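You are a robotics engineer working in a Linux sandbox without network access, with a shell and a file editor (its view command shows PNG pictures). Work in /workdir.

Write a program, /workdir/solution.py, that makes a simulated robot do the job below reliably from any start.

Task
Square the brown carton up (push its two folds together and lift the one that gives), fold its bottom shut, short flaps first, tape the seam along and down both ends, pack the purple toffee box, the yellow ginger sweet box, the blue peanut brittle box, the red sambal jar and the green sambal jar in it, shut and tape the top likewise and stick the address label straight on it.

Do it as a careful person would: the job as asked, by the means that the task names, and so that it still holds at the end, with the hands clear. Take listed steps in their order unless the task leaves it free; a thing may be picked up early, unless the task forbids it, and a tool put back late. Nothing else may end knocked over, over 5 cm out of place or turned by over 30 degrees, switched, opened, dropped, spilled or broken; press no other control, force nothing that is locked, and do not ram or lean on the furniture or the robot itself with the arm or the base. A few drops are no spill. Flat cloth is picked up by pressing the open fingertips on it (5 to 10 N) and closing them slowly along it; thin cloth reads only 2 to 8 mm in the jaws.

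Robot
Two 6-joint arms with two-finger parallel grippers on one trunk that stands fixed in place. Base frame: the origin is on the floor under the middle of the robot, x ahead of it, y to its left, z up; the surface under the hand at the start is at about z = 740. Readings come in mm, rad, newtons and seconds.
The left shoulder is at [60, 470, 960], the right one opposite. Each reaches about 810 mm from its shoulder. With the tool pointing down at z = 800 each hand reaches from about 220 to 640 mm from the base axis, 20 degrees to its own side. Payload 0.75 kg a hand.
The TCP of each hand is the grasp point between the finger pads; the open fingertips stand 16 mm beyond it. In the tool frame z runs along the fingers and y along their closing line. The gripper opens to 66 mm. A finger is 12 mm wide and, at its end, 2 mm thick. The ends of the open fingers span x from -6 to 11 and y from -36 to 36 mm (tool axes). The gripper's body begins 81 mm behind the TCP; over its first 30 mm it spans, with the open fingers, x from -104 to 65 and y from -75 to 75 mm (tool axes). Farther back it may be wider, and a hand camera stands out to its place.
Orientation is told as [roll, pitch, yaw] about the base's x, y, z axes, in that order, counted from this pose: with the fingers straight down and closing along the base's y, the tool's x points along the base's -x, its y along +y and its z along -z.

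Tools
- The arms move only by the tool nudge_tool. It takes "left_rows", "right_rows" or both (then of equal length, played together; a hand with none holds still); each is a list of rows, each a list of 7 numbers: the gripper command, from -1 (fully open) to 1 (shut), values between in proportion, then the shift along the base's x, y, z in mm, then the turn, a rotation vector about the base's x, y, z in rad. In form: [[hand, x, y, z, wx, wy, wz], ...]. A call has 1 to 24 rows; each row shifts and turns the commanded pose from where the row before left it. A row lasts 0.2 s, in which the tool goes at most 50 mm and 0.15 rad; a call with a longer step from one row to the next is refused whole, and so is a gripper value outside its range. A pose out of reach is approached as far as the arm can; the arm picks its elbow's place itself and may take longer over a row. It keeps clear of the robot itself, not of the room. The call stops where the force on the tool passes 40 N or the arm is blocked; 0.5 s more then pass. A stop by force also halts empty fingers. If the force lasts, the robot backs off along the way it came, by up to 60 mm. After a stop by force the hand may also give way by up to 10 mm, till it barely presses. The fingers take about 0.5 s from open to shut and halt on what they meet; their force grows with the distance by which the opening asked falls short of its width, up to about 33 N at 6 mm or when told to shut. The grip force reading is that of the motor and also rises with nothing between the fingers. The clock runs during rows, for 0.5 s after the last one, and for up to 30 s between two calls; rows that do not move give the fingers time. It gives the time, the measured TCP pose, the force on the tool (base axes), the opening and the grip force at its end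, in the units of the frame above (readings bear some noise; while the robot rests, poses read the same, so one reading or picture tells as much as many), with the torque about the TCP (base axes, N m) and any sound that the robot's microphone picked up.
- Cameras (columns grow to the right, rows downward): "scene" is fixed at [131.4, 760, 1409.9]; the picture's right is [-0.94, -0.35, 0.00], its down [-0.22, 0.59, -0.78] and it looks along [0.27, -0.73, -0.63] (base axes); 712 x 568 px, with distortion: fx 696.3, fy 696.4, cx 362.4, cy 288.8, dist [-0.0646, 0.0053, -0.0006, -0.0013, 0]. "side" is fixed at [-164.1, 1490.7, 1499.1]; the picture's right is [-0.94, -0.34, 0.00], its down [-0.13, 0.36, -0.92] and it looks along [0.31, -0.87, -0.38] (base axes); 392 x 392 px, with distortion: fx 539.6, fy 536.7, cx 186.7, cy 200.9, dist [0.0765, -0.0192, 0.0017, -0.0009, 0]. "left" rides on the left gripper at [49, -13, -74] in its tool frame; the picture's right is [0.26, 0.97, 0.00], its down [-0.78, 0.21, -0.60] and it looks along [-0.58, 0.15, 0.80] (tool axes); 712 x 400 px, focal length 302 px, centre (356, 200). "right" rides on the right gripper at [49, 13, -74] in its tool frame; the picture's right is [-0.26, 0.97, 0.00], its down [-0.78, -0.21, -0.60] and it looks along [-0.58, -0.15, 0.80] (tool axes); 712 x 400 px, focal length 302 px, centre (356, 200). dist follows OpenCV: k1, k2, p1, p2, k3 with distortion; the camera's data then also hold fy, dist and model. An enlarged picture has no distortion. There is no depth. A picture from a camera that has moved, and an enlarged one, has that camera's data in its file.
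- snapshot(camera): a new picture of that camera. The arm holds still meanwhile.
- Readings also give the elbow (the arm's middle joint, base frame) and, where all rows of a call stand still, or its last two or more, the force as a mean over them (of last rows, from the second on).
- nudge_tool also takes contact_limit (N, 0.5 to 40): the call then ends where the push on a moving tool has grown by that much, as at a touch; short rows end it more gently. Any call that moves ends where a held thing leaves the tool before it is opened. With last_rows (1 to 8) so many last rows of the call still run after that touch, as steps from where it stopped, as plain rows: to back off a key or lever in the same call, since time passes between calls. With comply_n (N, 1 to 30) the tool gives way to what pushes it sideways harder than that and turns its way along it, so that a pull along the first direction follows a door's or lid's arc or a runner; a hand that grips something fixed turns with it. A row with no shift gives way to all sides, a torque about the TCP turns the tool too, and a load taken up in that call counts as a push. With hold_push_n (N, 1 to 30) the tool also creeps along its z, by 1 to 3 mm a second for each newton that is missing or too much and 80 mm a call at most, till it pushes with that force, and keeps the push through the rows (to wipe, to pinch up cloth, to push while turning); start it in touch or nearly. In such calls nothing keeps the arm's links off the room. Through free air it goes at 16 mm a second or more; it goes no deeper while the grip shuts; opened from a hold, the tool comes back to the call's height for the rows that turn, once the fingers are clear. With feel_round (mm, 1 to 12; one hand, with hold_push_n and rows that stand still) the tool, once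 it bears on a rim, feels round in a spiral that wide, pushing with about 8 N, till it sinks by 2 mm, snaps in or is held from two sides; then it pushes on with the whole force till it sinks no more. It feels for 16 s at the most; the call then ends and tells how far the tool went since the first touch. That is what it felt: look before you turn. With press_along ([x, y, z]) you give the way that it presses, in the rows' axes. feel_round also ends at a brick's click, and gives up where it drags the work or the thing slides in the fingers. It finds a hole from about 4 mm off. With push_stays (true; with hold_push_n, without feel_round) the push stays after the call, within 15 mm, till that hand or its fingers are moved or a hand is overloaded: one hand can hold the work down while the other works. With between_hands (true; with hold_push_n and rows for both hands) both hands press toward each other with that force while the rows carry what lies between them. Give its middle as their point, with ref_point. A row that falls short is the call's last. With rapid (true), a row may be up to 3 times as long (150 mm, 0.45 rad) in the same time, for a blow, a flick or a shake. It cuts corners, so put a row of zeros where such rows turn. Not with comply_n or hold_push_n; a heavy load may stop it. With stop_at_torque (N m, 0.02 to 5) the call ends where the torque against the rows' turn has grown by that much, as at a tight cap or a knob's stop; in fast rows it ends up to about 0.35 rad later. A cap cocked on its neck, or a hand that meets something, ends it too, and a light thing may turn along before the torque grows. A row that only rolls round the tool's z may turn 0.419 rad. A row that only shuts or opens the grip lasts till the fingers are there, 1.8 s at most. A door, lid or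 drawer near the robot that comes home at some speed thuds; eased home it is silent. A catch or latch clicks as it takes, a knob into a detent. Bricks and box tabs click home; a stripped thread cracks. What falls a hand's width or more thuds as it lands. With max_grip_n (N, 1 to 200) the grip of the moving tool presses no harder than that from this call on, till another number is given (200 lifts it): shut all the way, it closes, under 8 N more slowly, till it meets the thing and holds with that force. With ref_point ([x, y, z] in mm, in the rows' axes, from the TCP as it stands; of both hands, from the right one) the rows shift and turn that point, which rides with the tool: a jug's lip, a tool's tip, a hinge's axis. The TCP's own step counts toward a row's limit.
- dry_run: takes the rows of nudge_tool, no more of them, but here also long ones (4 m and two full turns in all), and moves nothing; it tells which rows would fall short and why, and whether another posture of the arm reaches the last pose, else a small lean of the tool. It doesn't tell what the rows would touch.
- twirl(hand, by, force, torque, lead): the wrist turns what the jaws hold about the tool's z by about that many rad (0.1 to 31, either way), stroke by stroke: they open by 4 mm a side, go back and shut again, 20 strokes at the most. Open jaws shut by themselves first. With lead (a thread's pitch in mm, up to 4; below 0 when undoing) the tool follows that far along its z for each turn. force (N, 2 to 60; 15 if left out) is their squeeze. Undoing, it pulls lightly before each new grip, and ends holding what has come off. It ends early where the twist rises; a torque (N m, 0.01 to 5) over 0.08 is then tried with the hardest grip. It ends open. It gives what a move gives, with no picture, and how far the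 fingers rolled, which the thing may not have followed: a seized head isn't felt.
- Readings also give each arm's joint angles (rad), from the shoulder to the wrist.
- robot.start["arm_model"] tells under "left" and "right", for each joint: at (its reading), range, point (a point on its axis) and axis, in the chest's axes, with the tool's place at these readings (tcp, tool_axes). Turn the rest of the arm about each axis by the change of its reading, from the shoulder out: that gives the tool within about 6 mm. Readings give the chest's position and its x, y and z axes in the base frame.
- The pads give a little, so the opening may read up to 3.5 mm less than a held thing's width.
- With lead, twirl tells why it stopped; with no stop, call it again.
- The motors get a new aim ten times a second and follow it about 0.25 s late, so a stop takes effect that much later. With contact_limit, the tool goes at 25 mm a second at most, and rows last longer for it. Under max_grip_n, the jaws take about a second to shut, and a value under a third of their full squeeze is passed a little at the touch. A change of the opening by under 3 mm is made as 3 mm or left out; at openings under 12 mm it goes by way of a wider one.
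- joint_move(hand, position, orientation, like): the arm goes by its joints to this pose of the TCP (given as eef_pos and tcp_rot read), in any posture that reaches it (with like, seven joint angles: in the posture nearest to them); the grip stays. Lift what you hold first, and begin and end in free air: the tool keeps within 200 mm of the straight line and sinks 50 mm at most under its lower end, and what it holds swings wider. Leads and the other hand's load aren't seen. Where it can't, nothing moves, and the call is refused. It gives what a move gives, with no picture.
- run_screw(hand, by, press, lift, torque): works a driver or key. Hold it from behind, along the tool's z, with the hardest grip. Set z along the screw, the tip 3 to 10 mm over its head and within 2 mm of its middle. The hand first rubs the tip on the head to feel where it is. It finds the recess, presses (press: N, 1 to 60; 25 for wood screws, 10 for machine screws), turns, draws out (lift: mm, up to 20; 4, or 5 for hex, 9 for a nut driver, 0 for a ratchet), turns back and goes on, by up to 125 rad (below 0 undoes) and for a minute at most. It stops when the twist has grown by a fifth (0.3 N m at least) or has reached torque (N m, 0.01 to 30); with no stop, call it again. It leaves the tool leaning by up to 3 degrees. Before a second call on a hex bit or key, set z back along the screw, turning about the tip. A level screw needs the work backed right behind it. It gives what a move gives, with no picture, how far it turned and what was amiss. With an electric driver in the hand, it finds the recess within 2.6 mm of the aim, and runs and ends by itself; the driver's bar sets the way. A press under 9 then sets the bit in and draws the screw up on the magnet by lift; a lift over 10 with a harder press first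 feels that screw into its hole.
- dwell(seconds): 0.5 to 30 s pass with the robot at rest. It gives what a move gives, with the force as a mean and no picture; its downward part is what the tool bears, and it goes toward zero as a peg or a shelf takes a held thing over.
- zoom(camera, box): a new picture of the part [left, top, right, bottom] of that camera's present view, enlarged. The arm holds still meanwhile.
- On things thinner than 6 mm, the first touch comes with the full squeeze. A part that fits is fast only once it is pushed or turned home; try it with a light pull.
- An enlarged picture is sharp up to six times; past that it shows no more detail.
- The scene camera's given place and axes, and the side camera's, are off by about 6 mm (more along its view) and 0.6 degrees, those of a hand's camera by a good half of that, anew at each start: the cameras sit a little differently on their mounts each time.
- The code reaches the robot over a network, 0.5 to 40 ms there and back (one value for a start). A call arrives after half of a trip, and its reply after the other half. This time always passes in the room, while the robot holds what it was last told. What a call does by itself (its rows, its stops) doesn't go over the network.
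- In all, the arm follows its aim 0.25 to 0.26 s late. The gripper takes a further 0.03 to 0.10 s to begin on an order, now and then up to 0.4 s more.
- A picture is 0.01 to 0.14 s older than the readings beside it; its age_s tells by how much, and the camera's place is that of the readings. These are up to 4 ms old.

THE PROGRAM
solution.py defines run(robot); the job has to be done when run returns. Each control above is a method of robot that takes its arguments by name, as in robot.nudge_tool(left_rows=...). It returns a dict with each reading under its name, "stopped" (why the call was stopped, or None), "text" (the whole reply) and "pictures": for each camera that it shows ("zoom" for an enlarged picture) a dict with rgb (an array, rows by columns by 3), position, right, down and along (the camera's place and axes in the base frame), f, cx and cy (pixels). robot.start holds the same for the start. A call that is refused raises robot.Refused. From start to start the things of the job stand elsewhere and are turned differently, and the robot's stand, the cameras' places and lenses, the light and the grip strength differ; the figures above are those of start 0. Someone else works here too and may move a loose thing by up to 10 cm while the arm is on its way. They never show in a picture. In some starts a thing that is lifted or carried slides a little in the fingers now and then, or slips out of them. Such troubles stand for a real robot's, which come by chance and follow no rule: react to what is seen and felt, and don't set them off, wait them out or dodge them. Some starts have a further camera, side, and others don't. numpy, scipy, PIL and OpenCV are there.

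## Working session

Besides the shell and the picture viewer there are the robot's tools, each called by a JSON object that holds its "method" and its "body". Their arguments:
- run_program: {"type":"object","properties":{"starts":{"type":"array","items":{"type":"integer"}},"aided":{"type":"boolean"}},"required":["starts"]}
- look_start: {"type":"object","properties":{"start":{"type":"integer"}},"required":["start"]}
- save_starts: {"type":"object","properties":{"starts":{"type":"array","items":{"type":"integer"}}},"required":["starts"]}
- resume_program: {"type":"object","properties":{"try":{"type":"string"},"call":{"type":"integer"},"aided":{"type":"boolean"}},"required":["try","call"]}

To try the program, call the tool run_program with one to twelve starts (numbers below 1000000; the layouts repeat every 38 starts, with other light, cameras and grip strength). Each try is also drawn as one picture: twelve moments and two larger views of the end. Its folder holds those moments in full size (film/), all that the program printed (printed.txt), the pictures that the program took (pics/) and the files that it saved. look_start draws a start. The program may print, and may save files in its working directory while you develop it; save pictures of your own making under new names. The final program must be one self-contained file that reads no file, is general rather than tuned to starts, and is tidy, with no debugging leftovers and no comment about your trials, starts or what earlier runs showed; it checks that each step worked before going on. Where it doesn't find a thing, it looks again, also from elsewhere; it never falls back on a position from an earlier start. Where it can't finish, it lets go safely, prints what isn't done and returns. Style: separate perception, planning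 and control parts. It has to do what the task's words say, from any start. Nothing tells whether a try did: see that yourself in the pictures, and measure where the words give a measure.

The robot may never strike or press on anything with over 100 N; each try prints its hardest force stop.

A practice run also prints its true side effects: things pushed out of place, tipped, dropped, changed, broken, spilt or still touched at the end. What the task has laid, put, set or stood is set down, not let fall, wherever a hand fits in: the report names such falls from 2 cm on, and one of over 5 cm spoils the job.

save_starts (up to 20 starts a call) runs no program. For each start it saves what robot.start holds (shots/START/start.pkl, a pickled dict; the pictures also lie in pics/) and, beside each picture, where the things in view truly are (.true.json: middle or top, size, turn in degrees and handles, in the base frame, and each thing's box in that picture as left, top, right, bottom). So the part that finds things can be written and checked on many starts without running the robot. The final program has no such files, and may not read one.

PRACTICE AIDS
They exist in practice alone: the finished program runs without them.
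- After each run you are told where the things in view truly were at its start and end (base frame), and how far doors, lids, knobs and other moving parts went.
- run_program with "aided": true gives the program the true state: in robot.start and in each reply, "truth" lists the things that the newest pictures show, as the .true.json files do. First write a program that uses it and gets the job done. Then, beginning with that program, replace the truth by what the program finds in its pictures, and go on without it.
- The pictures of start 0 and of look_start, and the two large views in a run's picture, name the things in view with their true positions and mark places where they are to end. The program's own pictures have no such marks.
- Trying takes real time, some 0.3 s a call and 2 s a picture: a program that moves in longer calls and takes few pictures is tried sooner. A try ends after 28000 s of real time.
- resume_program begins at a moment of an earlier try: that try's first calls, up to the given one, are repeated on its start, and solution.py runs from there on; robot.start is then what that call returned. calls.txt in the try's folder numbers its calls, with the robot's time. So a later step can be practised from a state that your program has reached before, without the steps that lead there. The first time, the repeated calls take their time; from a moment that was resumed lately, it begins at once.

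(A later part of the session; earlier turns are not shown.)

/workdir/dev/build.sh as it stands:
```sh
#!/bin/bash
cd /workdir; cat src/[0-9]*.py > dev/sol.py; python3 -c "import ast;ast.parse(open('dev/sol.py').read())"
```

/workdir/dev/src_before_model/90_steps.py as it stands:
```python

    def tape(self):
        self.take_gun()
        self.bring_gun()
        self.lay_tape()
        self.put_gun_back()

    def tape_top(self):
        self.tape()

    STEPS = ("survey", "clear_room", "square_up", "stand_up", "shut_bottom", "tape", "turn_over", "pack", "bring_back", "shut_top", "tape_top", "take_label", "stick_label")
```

```bash
cd /workdir; cat src/40_control.py; cat src/90_steps.py; cat dev/wrap.py
```

```text
# ======================================================================================================
# Control
# ======================================================================================================

STIFFNESS = vec(80, 260, 215, 55, 100, 22) * 1000
TORQUE_NOISE = vec(400, 600, 800, 200, 700, 50)
FRICTION = vec(0.23, 0.6, 0.47, 0.16, 0.13, 0.28) * DEG
SAG = vec(0, 0.69, 0.69, 0.67, 0.4, 0) * DEG
OVERTRAVEL = vec(0, 0, 0.13, 0, 0, 0)


class Arm(Kinematics):
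    """An arm with its readings and with what it has been told. `point` is the spot of the tool that is steered."""

    def __init__(self, side):
        super().__init__(side)
        self.side, self.point = side, TIP
        self.q = self.sent = self.goal = self.last = None
        self.bias, self.sense = np.zeros(6), np.zeros(6)
        self.depth = self.effort = 0.0
        self.grip = -1.0
        self.width = self.squeeze = 0.0
        self.force, self.torque = np.zeros(3), np.zeros(3)
        self.load, self.weight, self.held_width, self.source = np.zeros((0, 4)), 0.0, 0.0, None

    def read(self, reply):
        self.q = np.delete(np.array(reply[self.side + "_joint angles"], float), 2)
        self.width, self.squeeze = reply[self.side + "_grip_width"], reply[self.side + "_finger_force"]
        self.force, self.torque = vec(*reply[self.side + "_contact_force"]), vec(*reply[self.side + "_wrist_torque"]) * 1000

    def forget_aim(self):
        self.sent, self.goal, self.last = self.q.copy(), self.q.copy(), self.q.copy()
        self.bias, self.depth, self.effort = np.zeros(6), 0.0, 0.0

    def hold(self, load, weight=0.0, point=TIP):
        """Notes what the fingers hold, as balls in the tool's frame, and where they took it."""
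        self.load, self.weight, self.point = load, weight, point
        self.held_width, self.source = self.held_width or self.width, self.source or self.aim

    def unload(self):
        self.load, self.weight, self.point, self.held_width, self.source = np.zeros((0, 4)), 0.0, TIP, 0.0, None

    def open_to(self, gap):
        self.grip = float(np.clip(1 - gap / 33, -1, 1))

    @property
    def now(self):
        return self.pose(self.q)

    @property
    def aim(self):
        return self.pose(self.goal)

    @property
    def where(self):
        p, axes = self.now
        return p + axes @ self.point

    @property
    def miss(self):
        """From where the steered point is to where it should be."""
        p, axes = self.aim
        return p + axes @ self.point - self.where

    def levers(self, q, local):
        """How a point of the tool moves with each joint."""
        p, tool, elbow, wrist, axes = self.chain(q)
        return np.cross(axes, p + tool @ local - [self.shoulder, self.shoulder, elbow, wrist, wrist, wrist])

    def load_torques(self, q):
        return self.levers(q, self.load[0, :3])[:, 2] * self.weight if self.weight else 0.0

    def command(self, q, force=np.zeros(3)):
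        """The angles to ask for so that the soft joints come to q, against their friction and a force to exert."""
        self.sense = np.clip(self.sense + (q + self.bias - self.last) / (0.25 * DEG), -1, 1)
        self.last = q + self.bias
        weights = np.r_[self.levers(q, -Z * WRIST)[:3, 2] / FOREARM, self.levers(q, 0 * Z)[3:, 2] / WRIST]
        torques = self.levers(q, self.point) @ force + self.load_torques(q)
        return np.clip(self.last + SAG * weights + self.sense * FRICTION + torques / STIFFNESS, JOINT_LOW - OVERTRAVEL, JOINT_HIGH)

    @property
    def felt(self):
        """The force on the steered point. With a long load it is best told from the joints that have least friction."""
        if not self.weight:
            return self.force
        torques = self.levers(self.q, 0 * Z) @ self.force + np.array(self.chain(self.q)[4]) @ self.torque + self.load_torques(self.q)
        levers = self.levers(self.q, self.point) / TORQUE_NOISE[:, None]
        return np.linalg.solve(levers.T @ levers + np.eye(3) / 16, levers.T @ (torques / TORQUE_NOISE))

    def correct(self, push=None):
        """Learns from the last move. Along a push the aim follows the tool, and the force is corrected instead."""
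        goal, miss = self.goal, self.miss
        if push is not None:
            along, newtons = push
            self.depth = float(np.clip(-miss @ along, -40, 40))
            self.effort = float(np.clip(self.effort + 0.5 * (newtons + self.felt @ along), -8, 6))
            aside = miss + along * self.depth
            goal = self.nearest(goal, shifted(self.aim, along * self.depth - aside / max(1, norm(aside) / 3)), self.point)
        elif self.force @ unit(miss + 1e-9) < -22:
            return
        self.bias = np.clip(self.bias + 0.7 * (goal - self.q), -0.1, 0.1)


class Rig:
    """Both arms. The joints are soft, so every call ends with a correction for the next one."""

    def __init__(self, robot):
        self.robot = robot
        self.left, self.right = self.arms = [Arm(side) for side in SIDES]
        self.heard = ""
        self.take(robot.start)
        self.regain(*self.arms)

    def other(self, arm):
        return self.right if arm is self.left else self.left

    def take(self, reply):
        for arm in self.arms:
            arm.read(reply)
        self.heard += "".join(line for line in reply["text"].split("\n") if line.startswith("heard"))

    def wait(self, seconds):
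        self.take(self.robot.dwell(seconds=seconds))

    def regain(self, *arms):
        """Tells the arms to be where they are, so that their commanded poses are known."""
        for arm in arms:
            arm.forget_aim()
            sent = arm.command(arm.q)
            p, axes = arm.read_pose(sent)
            angles = Rotation.from_matrix(axes * (-1, 1, -1)).as_euler("xyz")
            try:
                self.take(self.robot.joint_move(hand=arm.side, position=p.tolist(), orientation=angles.tolist(),
                                                like=np.insert(sent, 2, 0).tolist()))
                arm.sent = sent
            except self.robot.Refused:
                pass

    def play(self, ways, pace, tries=3, **options):
        """Takes the arms through their joint waypoints together, at `pace` mm a row at most."""
        steps = {arm: [arm.sent] for arm in ways}
        for goals in zip(*ways.values()):
            count = max(self._row_count(arm, steps[arm][-1], q, pace) for arm, q in zip(ways, goals))
            for arm, q in zip(ways, goals):
                steps[arm] += list(np.linspace(steps[arm][-1], q, count + 1)[1:])
        for first in range(0, len(next(iter(steps.values()))) - 1, 24):
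            rows = {}
            for arm in ways:
                poses = [arm.read_pose(q) for q in steps[arm][first:first + 25]]
                rows[arm.side + "_rows"] = [[arm.grip, *map(float, b[0] - a[0]), *map(float, rotvec(b[1] @ a[1].T))]
                                            for a, b in zip(poses, poses[1:])]
                arm.sent = steps[arm][first:first + 25][-1]
            reply = self.robot.nudge_tool(**rows, **options)
            self.take(reply)
            stopped = reply["stopped"] or ""
            slip = re.search(r"row (\d+) .(\w+) hand.: the held thing left", stopped)
            short = re.search(r"row (\d+): [^;]*; short by (?!0\.)", reply["text"])
            empty = [arm for arm in ways if arm.width < 0.4 * arm.held_width - 0.5 or slip and slip[2] == arm.side and len(arm.load)]
            if not stopped and not short and not empty:
                continue
            aims = {arm: (arm.goal, arm.bias) for arm in ways}
            self.regain(*ways)
            if empty:
                empty[0].unload()
                raise Slip("the " + empty[0].side + " hand has lost what it held")
            if stopped and not slip or not tries:
                raise Touch("an arm could not go on: " + (stopped or "it is at the end of its reach"))
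            for arm in ways:
                arm.goal, arm.bias = aims[arm]
            inset = 0.03 * (4 - tries) * (not slip)
            rest = {arm: np.clip(steps[arm][first + int((slip or short)[1]):], JOINT_LOW - OVERTRAVEL + inset, JOINT_HIGH - inset)
                    for arm in ways}
            return self.play(rest, pace, tries - 1, **options)

    @staticmethod
    def _row_count(arm, a, b, pace):
        poses = [arm.read_pose(q) for q in np.linspace(a, b, 9)]
        need = max(max(norm(n[0] - p[0]) / pace, norm(rotvec(n[1] @ p[1].T)) / min(0.14, pace / 200))
                   for p, n in zip(poses, poses[1:]))
        return max(1, int(np.ceil(8 * need)), int(np.ceil(np.abs(a - b).max() / 0.2)))

    def swing(self, ways, pace=46):
        """Moves through free air by joint waypoints."""
        for arm, way in ways.items():
            arm.bias, arm.depth, arm.effort, arm.goal = arm.bias * (0, 0.4, 0.4, 0, 0, 0), 0.0, 0.0, way[-1]
        self.play({arm: [arm.command(q) for q in way] for arm, way in ways.items()}, pace)
        for arm in ways:
            arm.correct()

    def follow(self, paths, pace=25, push=None, brace=None, learn=True, **options):
        """Moves the tools through poses.

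        `push` maps an arm to a direction and the force to keep along it, `brace` to a force that it will have to exert.
        """
        push, brace, ways = push or {}, brace or {}, {arm: [] for arm in paths}
        for arm, poses in paths.items():
            along, newtons = push.get(arm, (np.zeros(3), 0.0))
            if arm not in push:
                arm.depth = arm.effort = 0.0
            for pose in poses:
                arm.goal = arm.nearest(arm.goal, pose, arm.point)
                deeper = arm.nearest(arm.goal, shifted(pose, along * arm.depth), arm.point)
                ways[arm].append(arm.command(deeper, along * (newtons + arm.effort) + brace.get(arm, 0)))
        self.play(ways, pace, **options)
        for arm in paths if learn else ():
            arm.correct(push.get(arm))

    def line(self, goals, pace=25, push=None, brace=None, **options):
        """Moves the tools straight to their poses."""
        count = max(max(norm(pose[0] - arm.aim[0]) / 40, norm(rotvec(pose[1] @ arm.aim[1].T)) / 0.25)
                    for arm, pose in goals.items())
        shares = np.linspace(0, 1, int(count) + 2)[1:]
        self.follow({arm: [blend(arm.aim, pose, t) for t in shares] for arm, pose in goals.items()}, pace, push, brace, **options)

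    def feel(self, arm, pose, newtons):
        """Moves a tool straight to a pose unless it meets something; tells whether it got there."""
        try:
            self.line({arm: pose}, contact_limit=newtons)
        except Touch:
            return False
        return True

    def settle(self, *arms, within=2.0, tries=4):
        """Corrects until the tools are where they should be."""
        for _ in range(tries):
            off = [arm for arm in arms if norm(arm.miss) > within or np.abs(arm.goal - arm.q).max() > within / 60]
            if not off:
                return
            self.follow({arm: [arm.aim] for arm in off})

    def press(self, push, tries=4):
        """Pushes the tools on from where they should be until they bear on something."""
        for _ in range(tries):
            before = {arm: arm.depth for arm in push}
            self.follow({arm: [arm.aim] for arm in push}, push=push)
            if all(abs(arm.depth - before[arm]) < 1.5 for arm in push):
                return

    @staticmethod
    def ease(*arms):
        """Ends the arms' pushes: their aims stay where the pushes have taken the tools."""
        for arm in arms:
            arm.goal = arm.nearest(arm.goal, shifted(arm.aim, -arm.miss), arm.point)
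            arm.depth = arm.effort = 0.0

    def set_fingers(self, gaps, newtons=200):
        """Opens or shuts fingers while the tools stand still."""
        for arm, gap in gaps.items():
            arm.open_to(gap)
        self.play({arm: [arm.sent] * (2 if newtons == 200 else 5) for arm in gaps}, 25, max_grip_n=newtons)
        if 0 in gaps.values():
            self.wait(0.5)

    def go(self, arm, q, obstacles, wanted=35.0, pace=46):
        """Takes an arm round the obstacles and the other arm to these joint angles."""
        other = self.other(arm)
        self.swing({arm: plan_route(arm, np.asarray(q, float), obstacles, arm_balls(other, other.q), wanted)}, pace)


class Eyes:
    """The cameras, with what is known of their errors."""

    def __init__(self, rig):
        self.rig, self.errors, self.gains = rig, {}, {}

    def look(self, source):
        arm = dict(zip(SIDES, self.rig.arms)).get(source)
        view = View(self.rig.robot.snapshot(camera=source)["pictures"][source], source, arm, self.gains.get(source, 1.0))
        if self.errors:
            view.place, view.axes = view.corrected(self.errors[source], arm)
        return view

    def look_all(self):
        return [self.look(source) for source in ("scene",) + SIDES]

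    def calibrate(self, views):
        """Learns the errors of cameras and joints from the views and corrects these; returns points seen in them."""
        arms = dict(zip(SIDES, self.rig.arms))
        self.gains = {source: white_balance([v for v in views if v.source == source]) for source in ("scene",) + SIDES}
        for view in views:
            view.colours = sort_colours(view.rgb * self.gains[view.source])
        calibration = Calibration(views, arms)
        if calibration.agree.sum() < 200:
            raise Trouble("the pictures have too little in common to calibrate the arms")
        self.errors = calibration.errors
        for view in views:
            view.place, view.axes = view.corrected(self.errors[view.source], arms.get(view.source))
        for side, arm in arms.items():
            arm.zero = self.errors[side][6:]
        return calibration.points



    def tape(self):
        """Tapes the seam that is up, and goes over it again while some of it is seen to be bare."""
        bare = [-1, 0, 1]
        for attempt in range(3):
            if attempt:
                self.anchor()
            self.use_gun(bare)
            bare = self.see_tape()
            if not bare:
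                return
        raise Trouble("the tape does not cover the seam and both ends")

    def tape_top(self):
        """Tapes the top, and takes the tape gun back to its own place if it had to be shifted."""
        self.tape()
        for _ in range(3):
            if norm(self.gun_shift) > 20:
                self.shift_gun(-self.gun_shift)

    def give_up(self):
        """Puts what the hands hold back where they took it, and takes them clear."""
        rig = self.rig
        for arm in rig.arms:
            with contextlib.suppress(Trouble):
                rig.regain(arm)
                if arm.source:
                    rig.line({arm: shifted(arm.aim, Z * 60)}, 15)
                    way = [(0, [shifted(arm.source, Z * 70), arm.source], None)]
                    rig.go(arm, best_way(arm, way)[2], self.place.obstacles(), 10, CARRYING_PACE)
                    rig.line({arm: arm.source}, 10)
                    arm.unload()
                    rig.set_fingers({arm: 66})
                rig.line({arm: shifted(arm.aim, Z * 70 - arm.aim[1][:, 2] * 30)}, 15)
        if self.work is not None:
            self.watch()


STEPS = [(Job.survey, "find the things"),
         (Job.clear_room, "clear the place of work"),
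         (Job.square_up, "square the carton up"),
         (Job.stand_up, "stand it bottom up"),
         (Job.shut_bottom, "fold the bottom shut"),
         (Job.tape, "tape the bottom"),
         (Job.turn_over, "turn the carton over"),
         (Job.pack, "pack the goods"),
         (Job.bring_back, "bring the carton within reach of both hands"),
         (Job.shut_top, "fold the top shut"),
         (Job.tape_top, "tape the top"),
         (Job.label, "stick the label on")]


def run(robot):
    job = Job(robot)
    for k, (step, _) in enumerate(STEPS):
        try:
            step(job)
        except Exception as trouble:
            print("Stopped:", trouble)
            print("Not done:", "; ".join(words for _, words in STEPS[k:]))
            with contextlib.suppress(Trouble, robot.Refused):
                job.give_up()
            return
    print("The carton is packed, taped and labelled.")
"""development wrapper: counts calls, keeps the truth, pickles the job after each step"""
import sys,pickle,time,traceback,glob
import sol
from sol import *
np.set_printoptions(precision=1,suppress=True,linewidth=170)
GIVEUP=True;TRUTH={};FRESH=set()
class Proxy:
    def __init__(s,r,n=0): s._r=r;s.n=n;s.start=r.start;s.Refused=r.Refused;s.t=r.start.get('time',0);s.note(r.start)
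    def note(s,o):
        if 'truth' in o:
            FRESH.clear()
            for t in o['truth']: TRUTH[t['name']]=t;FRESH.add(t['name'])
        s.t=o.get('time',s.t);return o
    def __getattr__(s,k):
        f=getattr(s._r,k)
        def g(**kw):
            s.n+=1;o=s.note(f(**kw))
            ex=[l for l in o['text'].split('\n') if 'reach' in l or 'short' in l or l.startswith('heard') and 'rip' not in l]
            if o.get('stopped') or ex: print(f'  [{s.n}]',o.get('stopped') or '',' / '.join(ex)[:200])
            return o
        return g
REC=[]
_take=Rig.take
def take(self,reply):
    _take(self,reply)
    for a in self.arms:
        if a.sent is not None: REC.append((a.side,a.sent.copy(),a.q.copy(),a.force.copy(),np.array(reply[a.side+'_wrist_torque'])))
        if a.sent is not None and not reply.get('stopped'):
            lag=norm(a.read_pose(a.sent)[0]-a.read_pose(a.q)[0])
            if lag>72 and not getattr(a,"idle",0): print(f'  LAG {a.side} {lag:.0f}')
Rig.take=take
def save(job,name):
    pickle.dump(REC,open('rec.pkl','wb'))
    r=job.rig.robot;held=[o for o in vars(job).values() if getattr(o,'robot',None) is r]
    for o in held: o.robot=None
    pickle.dump((job,r.n,TRUTH),open(f'st_{name}.pkl','wb'))
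    for o in held: o.robot=r
def load(spec):
    run,name=spec.split(':');return pickle.load(open(glob.glob(f'/workdir/runs/{run}*/st_{name}.pkl')[0],'rb'))
def tcarton():
    T=TRUTH;c=T.get('brown carton')
    if not c: return ''
    g=lambda n:(f"{T['brown carton '+n]['now']:.0f}" if 'brown carton '+n in T else '?')+('' if 'brown carton '+n in FRESH else '~')
    return f"T{[int(x) for x in c['centre']]} {c['yaw']:.0f}/{c['tilt']} w{g('left wall')},{g('right wall')} B "+' '.join(g(a+' bottom flap') for a in ('left','right','front','back'))+' T '+' '.join(g(a+' top flap') for a in ('left','right','front','back'))
def tthings(job):
    o=''
    for t in job.place.goods+[job.place.blank]:
        n=t.name if 'flat' not in t.name else 'brown carton';T=TRUTH.get(n)
        if T: o+=f" {n[:4]}{t.place[:2].round()}{(t.place-vec(*T['centre'])-(heading(T['yaw']*DEG)*85 if 'brown' in n else 0))[:2].round()}{'' if n in FRESH else '~'}"
    return o.replace('.','')
def wall():
    w=[(TRUTH[n]['now'] if 'back' not in n else 180-TRUTH[n]['now']) for n in ('brown carton left wall','brown carton right wall','brown carton back wall') if n in FRESH]
    return w[0] if w else -1
def peek():
    sol.JOB.rig.robot.snapshot(camera='scene')
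def sq(tag,val,miss):
    j=sol.JOB;I=lambda v:np.round(v).astype(int)
    if tag in 'lawe': peek()
    c=TRUTH['brown carton'];print(tag,val,'R',I(j.right.where),miss,I(j.right.force),'L',I(j.left.where),I(j.left.force),f"th{wall():.0f} t{c['tilt']}",I(c['centre']),c['yaw'])
def mcarton(c=None):
    c=c or sol.JOB.place.carton;I=lambda v:np.round(v).astype(int)
    return f'M{I(c.centre)} yaw{c.yaw/DEG:.0f} cor{c.corner/DEG:.0f} up{I(c.upper/DEG)} lo{I(c.lower/DEG)} sh{getattr(c,"share",0):.2f}'
def seen():
    print('  ',mcarton(),'|',tcarton())
def local(arm):
    c=sol.JOB.place.carton;I=lambda v:np.round(v).astype(int);return f"{arm.side[0].upper()}{I((arm.where-c.centre)@c.axes)}m{I(arm.miss@c.axes)}F{I(arm.force@c.axes)}"
def fl(tag):
    j=sol.JOB;peek();print(' ',tag,local(j.left),local(j.right),tcarton())
def say(*a): print('  ',*[round(float(x),2) if isinstance(x,(float,np.floating)) else x for x in a])
def true_frame():
    c=TRUTH['brown carton'];m=sol.JOB.place.carton;yaw=m.yaw+wrap(c['yaw']*DEG-m.yaw,np.pi);R=rot_z(yaw);p=vec(*c['centre'])
    return p+R[:,1]*85*np.sign((m.centre-p)@R[:,1]),R
def tp(tag):
    j=sol.JOB;peek();r=j.right;o=''
    if 'red tape gun' in FRESH:
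        g=TRUTH['red tape gun'];C=vec(*g['centre']);G=r.now[1]@j.gun_hand.seat[1]
        G=rot(cross(G@unit([93.6,17,0]),unit(C-vec(*g['handles'][0]))))@G;p,R=true_frame()
        o=f"true{np.round((C+G@vec(141,-50,0)-p)@R).astype(int)} ax{np.round(G[:,2]@R/DEG).astype(int)[[0,2]]} t{np.arctan2(G[:,0]@R[:,0],-G[2,0])/DEG:.0f}"
    t=tcarton().split(' T ')[0]
    print(' ',np.round(tag).astype(int) if isinstance(tag,tuple) else tag,local(r).split('F')[0],'f',r.felt@j.place.carton.axes,o,f'w{r.width:.0f}',t.split(' w')[0],news())
HEARD=[0]
def news():
    h=sol.JOB.rig.heard;o=h[HEARD[0]:];HEARD[0]=len(h);return o.replace('heard:','')
def snap(*c):
    for x in c: sol.JOB.rig.robot.snapshot(camera=x)
def main(robot,resume=None,until=None,then=None,steps=None):
    sys.stdout=open('log.txt','w',buffering=1);t0=time.time();todo=[f.__name__ for f,_ in STEPS]
    if resume:
        job,n,T=load(resume);TRUTH.update(T);p=Proxy(robot,n)
        for o in vars(job).values():
            if hasattr(o,'robot'): o.robot=p
        for a in job.rig.arms: a.read(robot.start);a.held_width=getattr(a,'held_width',0);a.source=getattr(a,'source',None)
        name=resume.split(':')[1]
        if not hasattr(job,'gun_shift'): job.gun_shift=np.zeros(3)
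        if not hasattr(job,'work'): job.work=WORK_PLACES[0]
        name={'place_blank':'clear_room'}.get(name,name)
        for g in getattr(job.place,'piece',{}).values(): g.colour=COLOURS.index(g.name.split()[0])
        if not hasattr(job.place,'piece'):
            G=make_goods();job.place.piece={g.name.split()[0]:g for g in G}
            for o in job.place.goods: g=job.place.piece[o.name.split()[0]];g.place,g.yaw,g.level=o.place,o.yaw,o.level
            job.place.goods=[job.place.piece[o.name.split()[0]] for o in job.place.goods]
        if job.place.label.place[0]>850: job.place.label.place=at_height(T['address label']['centre'],TABLE)
        if name in todo: todo=todo[todo.index(name)+1:]
    else: p=Proxy(robot);job=Job(p)
    if steps is not None: todo=steps
    sol.DEV=sys.modules[__name__];sol.JOB=job
    try:
        for name in todo:
            getattr(job,name)();save(job,name);print(f'== {name} call {p.n} sim {p.t:.0f} real {time.time()-t0:.0f}',tcarton())
            if name==until: break
        if then: then(job);save(job,'then');print('== then',p.n)
    except Exception:
        import traceback as tb;e=sys.exc_info();print('FAIL',repr(e[1])[:160],'@',' > '.join(f'{f.name}:{f.lineno}' for f in tb.extract_tb(e[2])[1:]));save(job,'fail');print('== fail',p.n)
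        for c in ('scene',): p.snapshot(camera=c);print(tcarton())
        if GIVEUP: job.give_up();print('gave up')
def zoom(half=150):
    j=sol.JOB;v=j.eyes.look('scene');px,d=v.project(j.place.carton.centre);h=half*v.focal[0]/d
    j.rig.robot.zoom(camera='scene',box=[int(x) for x in np.clip((px[0]-h*1.2,px[1]-h,px[0]+h*1.2,px[1]+h),0,(711,567,711,567))])
def cl(pose):
    j=sol.JOB;peek();T=TRUTH;I=lambda v:np.round(v).astype(int)
    f=[T[n] for n in FRESH if 'back' in n and 'flap' in n or 'front' in n and 'flap' in n];w=[T[n] for n in FRESH if 'wall' in n]
    if not f or not w or 'brown carton' not in FRESH: return print('  ?')
    s=vec(*f[0]['axis']);s*=np.sign(s@pose[1][:,0]);z=vec(*w[0]['axis']);z*=np.sign(z@pose[1][:,2]);R=frame(z,x=s);c=vec(*T['brown carton']['centre'])+R[:,1]*86.8
    p,A=j.left.now;tips=[(p+A@vec(2.5,k*34,16)-c)@R for k in (-1,1)]
    print('  err',I(c-pose[0]),'rot',I(rotvec(R@pose[1].T)@pose[1]/DEG),'L',I(tips[0]),I(tips[1]),'R',I((j.right.where-c)@R),'F',I(j.left.force),I(j.right.force))
def pk(tag,thing):
    j=sol.JOB;snap('left' if tag=='out' else 'scene');T=TRUTH[thing.name];c=j.place.carton
    if tag in('slip','seen'): return print('  SLIP' if tag=='slip' else '  seen',thing.name,j.left.where if tag=='slip' else (thing.place,thing.size,round(thing.yaw/DEG)),T['centre'],T['yaw'],T['tilt'],thing.name in FRESH)
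    I=lambda v:np.round(v).astype(int)
    print(' ',thing.name[:4],tag,local(j.left),f'w{j.left.width:.0f}',I((vec(*T['centre'])-c.centre)@c.axes),T['yaw'],T['tilt'],'' if thing.name in FRESH else '~',tcarton().split(' w')[0])

def zoomat(p,half=110,src='scene'):
    j=sol.JOB;v=j.eyes.look(src);px,d=v.project(p);h=half*v.focal[0]/d
    j.rig.robot.zoom(camera=src,box=[int(x) for x in np.clip((px[0]-h*1.2,px[1]-h,px[0]+h*1.2,px[1]+h),0,(711,567,711,567))])
def lb(tag):
    j=sol.JOB;r=j.right;I=lambda v:np.round(v).astype(int);zoomat(r.where+r.now[1][:,2]*30 if tag!='end' else j.place.carton.centre+Z*50);T=TRUTH['address label']
    print(' ',tag,'R',I(r.where),I(r.miss),I(r.force),f'w{r.width:.1f}',I(T['centre']),T['yaw'],T['tilt'],T['foot_top_z'],'' if 'address label' in FRESH else '~',I(TRUTH['label feeder']['centre']))
def wallzoom(k=-1):
    c=sol.JOB.place.carton;zoomat(c.at(110*k,0,35),70)
```

```bash
cd /workdir; for s in 44 60 39; do echo "--- $s"; awk '/== stand_up/{f=1} f{print} /== shut_bottom|== fail/{if(f)exit}' runs/117_start$s/log.txt | tail -16 | cut -c1-200; done; grep "== stand_up" runs/117_start44/log.txt runs/117_start60/log.txt; cat dev/r.sh
```

```text
--- 44
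  148 L[-67 -10  -9]m[2 1 1]F[-3  1  2] R[31  5 48]m[9 2 4]F[ 0 -3  1] T[313, -143, 876] -38/90 w89,89 B 150 100 0 -0 T 0 0~ 0~ 0~
   M[366 -66 876] yaw-39 cor90 up[86 86  0  0] lo[0 0 0 0] sh1.00 | T[311, -139, 876] -38/90 w89,89 B 91 89 0 -0 T 0 0~ 0~ 0~
  take L[-62  83 118]m[ 2  0 -3]F[0 0 1] R[-23 -85 116]m[-2  0 -1]F[1 1 1] T[311, -139, 876] -38/90 w89,89 B 91 89 0 -0 T 0~ 0~ 0 0~
  15 L[-65  47 112]m[4 6 5]F[-5  9  0] R[-17 -56 113]m[-8  2  3]F[  2 -12  -1] T[316, -146, 878] -34/90 w88,88 B 91 89 20 15 T 0~ 0~ 0 0~
  32 L[-60  37 110]m[-1 -3  1]F[-2  7  4] R[-26 -33 112]m[ 2 -2 -2]F[ 1 -4  4] T[314, -148, 876] -36/90 w88,88 B 91 89 40 25 T 0 0~ 0~ 0~
  47 L[-60  23 102]m[-2 -2 -1]F[1 5 5] R[-26 -23 101]m[3 1 1]F[ 1 -3  4] T[314, -148, 876] -36/90 w88,88 B 91 89 54 41 T 0 0~ 0~ 0~
  68 L[-60  23 101]m[-1 -2  1]F[1 5 7] R[-25 -11  83]m[3 2 1]F[1 0 3] T[314, -148, 876] -36/90 w88,88 B 91 89 74 42 T 0~ 0~ 2 0~
  88 L[-60  22 101]m[-2 -2  0]F[2 4 6] R[-24  -3  65]m[ 3  1 -2]F[0 0 7] T[314, -148, 876] -36/90 w88,88 B 91 90 90 42 T 0~ 0~ 2 0~
  90 L[-60  22 101]m[-2 -2  0]F[1 4 6] R[-23  -3  65]m[ 2  0 -4]F[ 0 -1  9] T[314, -148, 876] -36/90 w88,88 B 91 90 90 43 T 0~ 0~ 2 0~
  68 L[-62   4  87]m[-1  3 -3]F[1 0 8] R[-22 -13  56]m[-2 -2 -1]F[-1  2 10] T[308, -157, 876] -36/90 w88,88 B 91 90 90 62 T 0~ 0~ 9 0~
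  88 L[-60   3  83]m[ -3  -1 -20]F[-14   6  26] R[-20 -15  56]m[-4 -1  0]F[ 0 -5 11] T[309, -158, 876] -36/90 w88,88 B 91 90 90 68 T 0~ 0~ 9 0~
  90 L[-60   3  83]m[ -4  -2 -22]F[-13   6  27] R[-20 -15  55]m[-4  0  1]F[ 0 -5 11] T[309, -159, 876] -36/90 w88,88 B 91 90 90 68 T 0~ 0~ 9 0~
  both L[-56   1  76]m[ -4  -1 -22]F[-9  2 23] R[-20 -15  55]m[-4 -1  1]F[ 0  0 10] T[309, -158, 876] -36/90 w88,88 B 91 90 90 68 T 0~ 0~ 9 0~
  [248] stopped in row 6 (left hand): the force on the tool passed its limit at 44 N (the readings are from after the stop); the commanded pose is now the measured one 
FAIL Touch('an arm could not go on: stopped in row 6 (left hand): the force on the tool passed its limit at 44 N (the readings are from after the stop); the commande @ shut_bottom:2234 > straddle:2216
== fail 250
--- 60
  148 L[-67 -10  -8]m[1 1 1]F[-4  1  2] R[29  7 50]m[10  0  1]F[-1 -2  0] T[331, -111, 876] -38/90 w89,89 B 147 98 0 1 T -0 0~ 0~ 0~
   M[377 -38 876] yaw-39 cor90 up[86 86  0  0] lo[0 0 0 0] sh1.00 | T[329, -107, 876] -38/90 w89,89 B 89 90 0 1 T -0 0~ 0~ 0~
  take L[-60  86 118]m[ 0 -2 -4]F[1 0 1] R[-24 -85 115]m[-1  1 -1]F[0 1 0] T[329, -107, 876] -38/90 w89,89 B 89 90 0 1 T -0~ 0~ 0 0~
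  15 L[-64  48 112]m[3 4 5]F[-3  7  0] R[-15 -54 113]m[-9  0  3]F[  2 -10  -1] T[335, -113, 877] -34/90 w88,88 B 89 90 20 15 T -0~ 0~ 0 0~
  32 L[-61  37 109]m[-1 -3  2]F[-3  5  5] R[-21 -33 110]m[-3 -2  1]F[ 3 -4  3] T[336, -115, 876] -34/90 w88,88 B 89 90 39 28 T -0 0~ 0~ 0~
  47 L[-61  25 102]m[-1 -4 -1]F[0 3 6] R[-22 -22  98]m[-1  1  4]F[ 3 -1  5] T[335, -116, 877] -34/90 w88,88 B 89 90 55 41 T -0~ 0~ 2 0~
  68 L[-61  25 102]m[-1 -4  0]F[1 4 6] R[-24 -12  84]m[2 4 0]F[ 2 -1  4] T[335, -116, 876] -34/90 w88,88 B 89 90 71 42 T -0~ 0~ 2 0~
  88 L[-61  25 102]m[-1 -4  0]F[2 4 6] R[-25  -3  64]m[ 4  0 -1]F[2 0 5] T[335, -116, 876] -34/90 w88,88 B 90 90 90 42 T -0~ 0~ 2 0~
  90 L[-61  24 102]m[-1 -4  0]F[2 3 7] R[-24  -3  64]m[ 3  0 -3]F[1 0 7] T[335, -116, 876] -34/90 w88,88 B 90 90 90 42 T -0~ 0~ 2 0~
  68 L[-62   5  85]m[ 0  2 -1]F[2 3 8] R[-25 -14  59]m[ 1 -1 -3]F[-1  2 10] T[332, -121, 876] -34/90 w88,88 B 90 90 90 66 T -0~ 0~ 6 0~
  88 L[-63   1  74]m[  0   1 -11]F[-9  3 17] R[-25 -15  58]m[ 1  0 -2]F[0 0 9] T[332, -121, 876] -34/90 w88,88 B 90 90 90 78 T -0~ 0~ 6 0~
  90 L[-62   1  73]m[ -2   1 -12]F[-12   5  24] R[-25 -16  57]m[ 0  1 -2]F[ 2 -2  8] T[331, -122, 876] -34/90 w88,88 B 90 90 90 80 T -0~ 0~ 6 0~
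  both L[-59  -2  64]m[ -1   3 -10]F[-11   4  24] R[-26 -17  57]m[ 1  1 -2]F[ 0 -1  9] T[331, -122, 876] -34/90 w88,88 B 90 90 90 82 T -0 0~ 6~ 0~
  [263] stopped in row 7 (left hand): the force on the tool passed its limit at 42 N (the readings are from after the stop); the commanded pose is now the measured one 
FAIL Touch('an arm could not go on: stopped in row 7 (left hand): the force on the tool passed its limit at 42 N (the readings are from after the stop); the commande @ shut_bottom:2234 > straddle:2216
== fail 265
--- 39
  148 L[-66  -9  -6]m[ 0  0 -2]F[-3  1  2] R[31  5 47]m[8 2 5]F[-1 -2  1] T[337, -157, 876] -37/90 w88,88 B 147 100 -0 -2 T 0 0~ 0~ 0~
  148 L[-66  -9  -8]m[0 0 0]F[-3  1  1] R[31  5 47]m[8 2 5]F[-2 -3  0] T[337, -157, 876] -37/90 w88,88 B 148 100 -0 -2 T 0 0~ 0~ 0~
   M[393 -77 876] yaw-39 cor90 up[86 86  0  0] lo[0 0 0 0] sh0.99 | T[333, -151, 876] -38/90 w88,88 B 94 94 -0 -2 T 0~ 0 0~ 0~
  take L[-60  84 115]m[ 0 -1 -1]F[0 0 1] R[-24 -86 116]m[-1  1 -1]F[0 0 2] T[333, -151, 876] -38/90 w88,88 B 94 94 -0 -2 T 0~ 0~ -0 0~
  15 L[-66  47 112]m[5 5 4]F[-6  8  0] R[-17 -56 112]m[-7  2  5]F[  2 -11   0] T[341, -154, 876] -35/90 w88,88 B 94 94 17 15 T 0~ 0~ -0 0~
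  32 L[-59  43 110]m[-2 -8  1]F[-2  8  3] R[-21 -35 110]m[-3  0  1]F[ 2 -6  3] T[342, -149, 876] -38/90 w88,88 B 93 94 32 28 T 0~ 0~ 0 0~
  47 L[-59  27 100]m[-2 -6  2]F[0 5 5] R[-21 -21  98]m[-2  0  4]F[ 3 -3  3] T[340, -151, 876] -38/90 w88,88 B 93 94 52 46 T 0 0~ 0~ 0~
  68 L[-59  26  99]m[-3 -5  3]F[-1  6  4] R[-22  -9  85]m[ 0  1 -1]F[ 1 -1  3] T[340, -151, 876] -38/90 w88,88 B 93 94 69 48 T 0~ 0~ 1 0~
  88 L[-60  22 100]m[-2 -2  2]F[1 4 4] R[-25  -3  64]m[3 0 0]F[1 1 4] T[339, -153, 876] -38/90 w88,88 B 91 90 90 48 T 0~ 0~ 3 0~
  90 L[-60  22  98]m[-2 -2  3]F[1 6 4] R[-25  -3  63]m[ 4  0 -2]F[ 2 -1  7] T[338, -153, 876] -38/90 w88,88 B 91 90 90 48 T 0~ 0~ 3 0~
  68 L[-62   6  86]m[-1  1 -3]F[1 1 6] R[-25 -13  58]m[ 1 -2 -2]F[ 0  2 10] T[334, -160, 876] -38/90 w88,88 B 90 90 90 65 T 0~ 0~ 8 0~
  88 L[-62   2  73]m[ -1   0 -10]F[-5  3 15] R[-25 -13  57]m[ 1 -2 -2]F[ 0  1 10] T[334, -160, 876] -38/90 w88,88 B 90 90 90 81 T 0~ 0~ 8 0~
  90 L[-63   1  64]m[-1  1 -3]F[-5  3 15] R[-26 -14  58]m[ 1 -1 -2]F[1 1 9] T[334, -160, 876] -38/90 w88,88 B 90 90 90 90 T 0 0~ 8~ 0~
  both L[-59  -2  56]m[-1  2 -2]F[-4  3 16] R[-25 -14  58]m[ 1 -2 -2]F[ 1  1 10] T[334, -160, 876] -38/90 w88,88 B 90 90 90 90 T 0 0~ 8~ 0~
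  end L[-59   1  57]m[-1 -1 -2]F[ 3 -1 23] R[ 22 -64 148]m[ 3 -2 -2]F[ 1  3 -1] T[335, -158, 876] -38/90 w88,88~ B 90 90 90 90 T 0 0~ 8~ -1
== shut_bottom call 265 sim 345 real 675 T[335, -158, 876] -38/90 w88,88~ B 90 90 90 90 T 0 0~ 8~ -1
runs/117_start44/log.txt:== stand_up call 184 sim 244 real 445 T[313, -137, 876] -39/90 w88~,88 B 0 0 0 -0 T 0~ 0 0 0~
runs/117_start60/log.txt:== stand_up call 200 sim 274 real 477 T[332, -107, 876] -38/90 w87,87 B 0 0 0 1 T -0~ 0~ 0~ 0~
#!/bin/bash
# r.sh "run:step ..." [until]: solution.py resumes from the saved job of the same start
cat > /workdir/solution.py <<F
import sys,os;sys.path.insert(0,'/workdir/dev')
from wrap import *
def run(robot):
    s=os.getcwd().split('_')[-1];spec=[x for x in "$1".split() if glob.glob(f'/workdir/runs/{x.split(":")[0]}_{s}')]
    main(robot,resume=spec[0].replace(':',f'_{s}:') if spec else None,until="$2" or None)
F
bash /workdir/dev/build.sh
```

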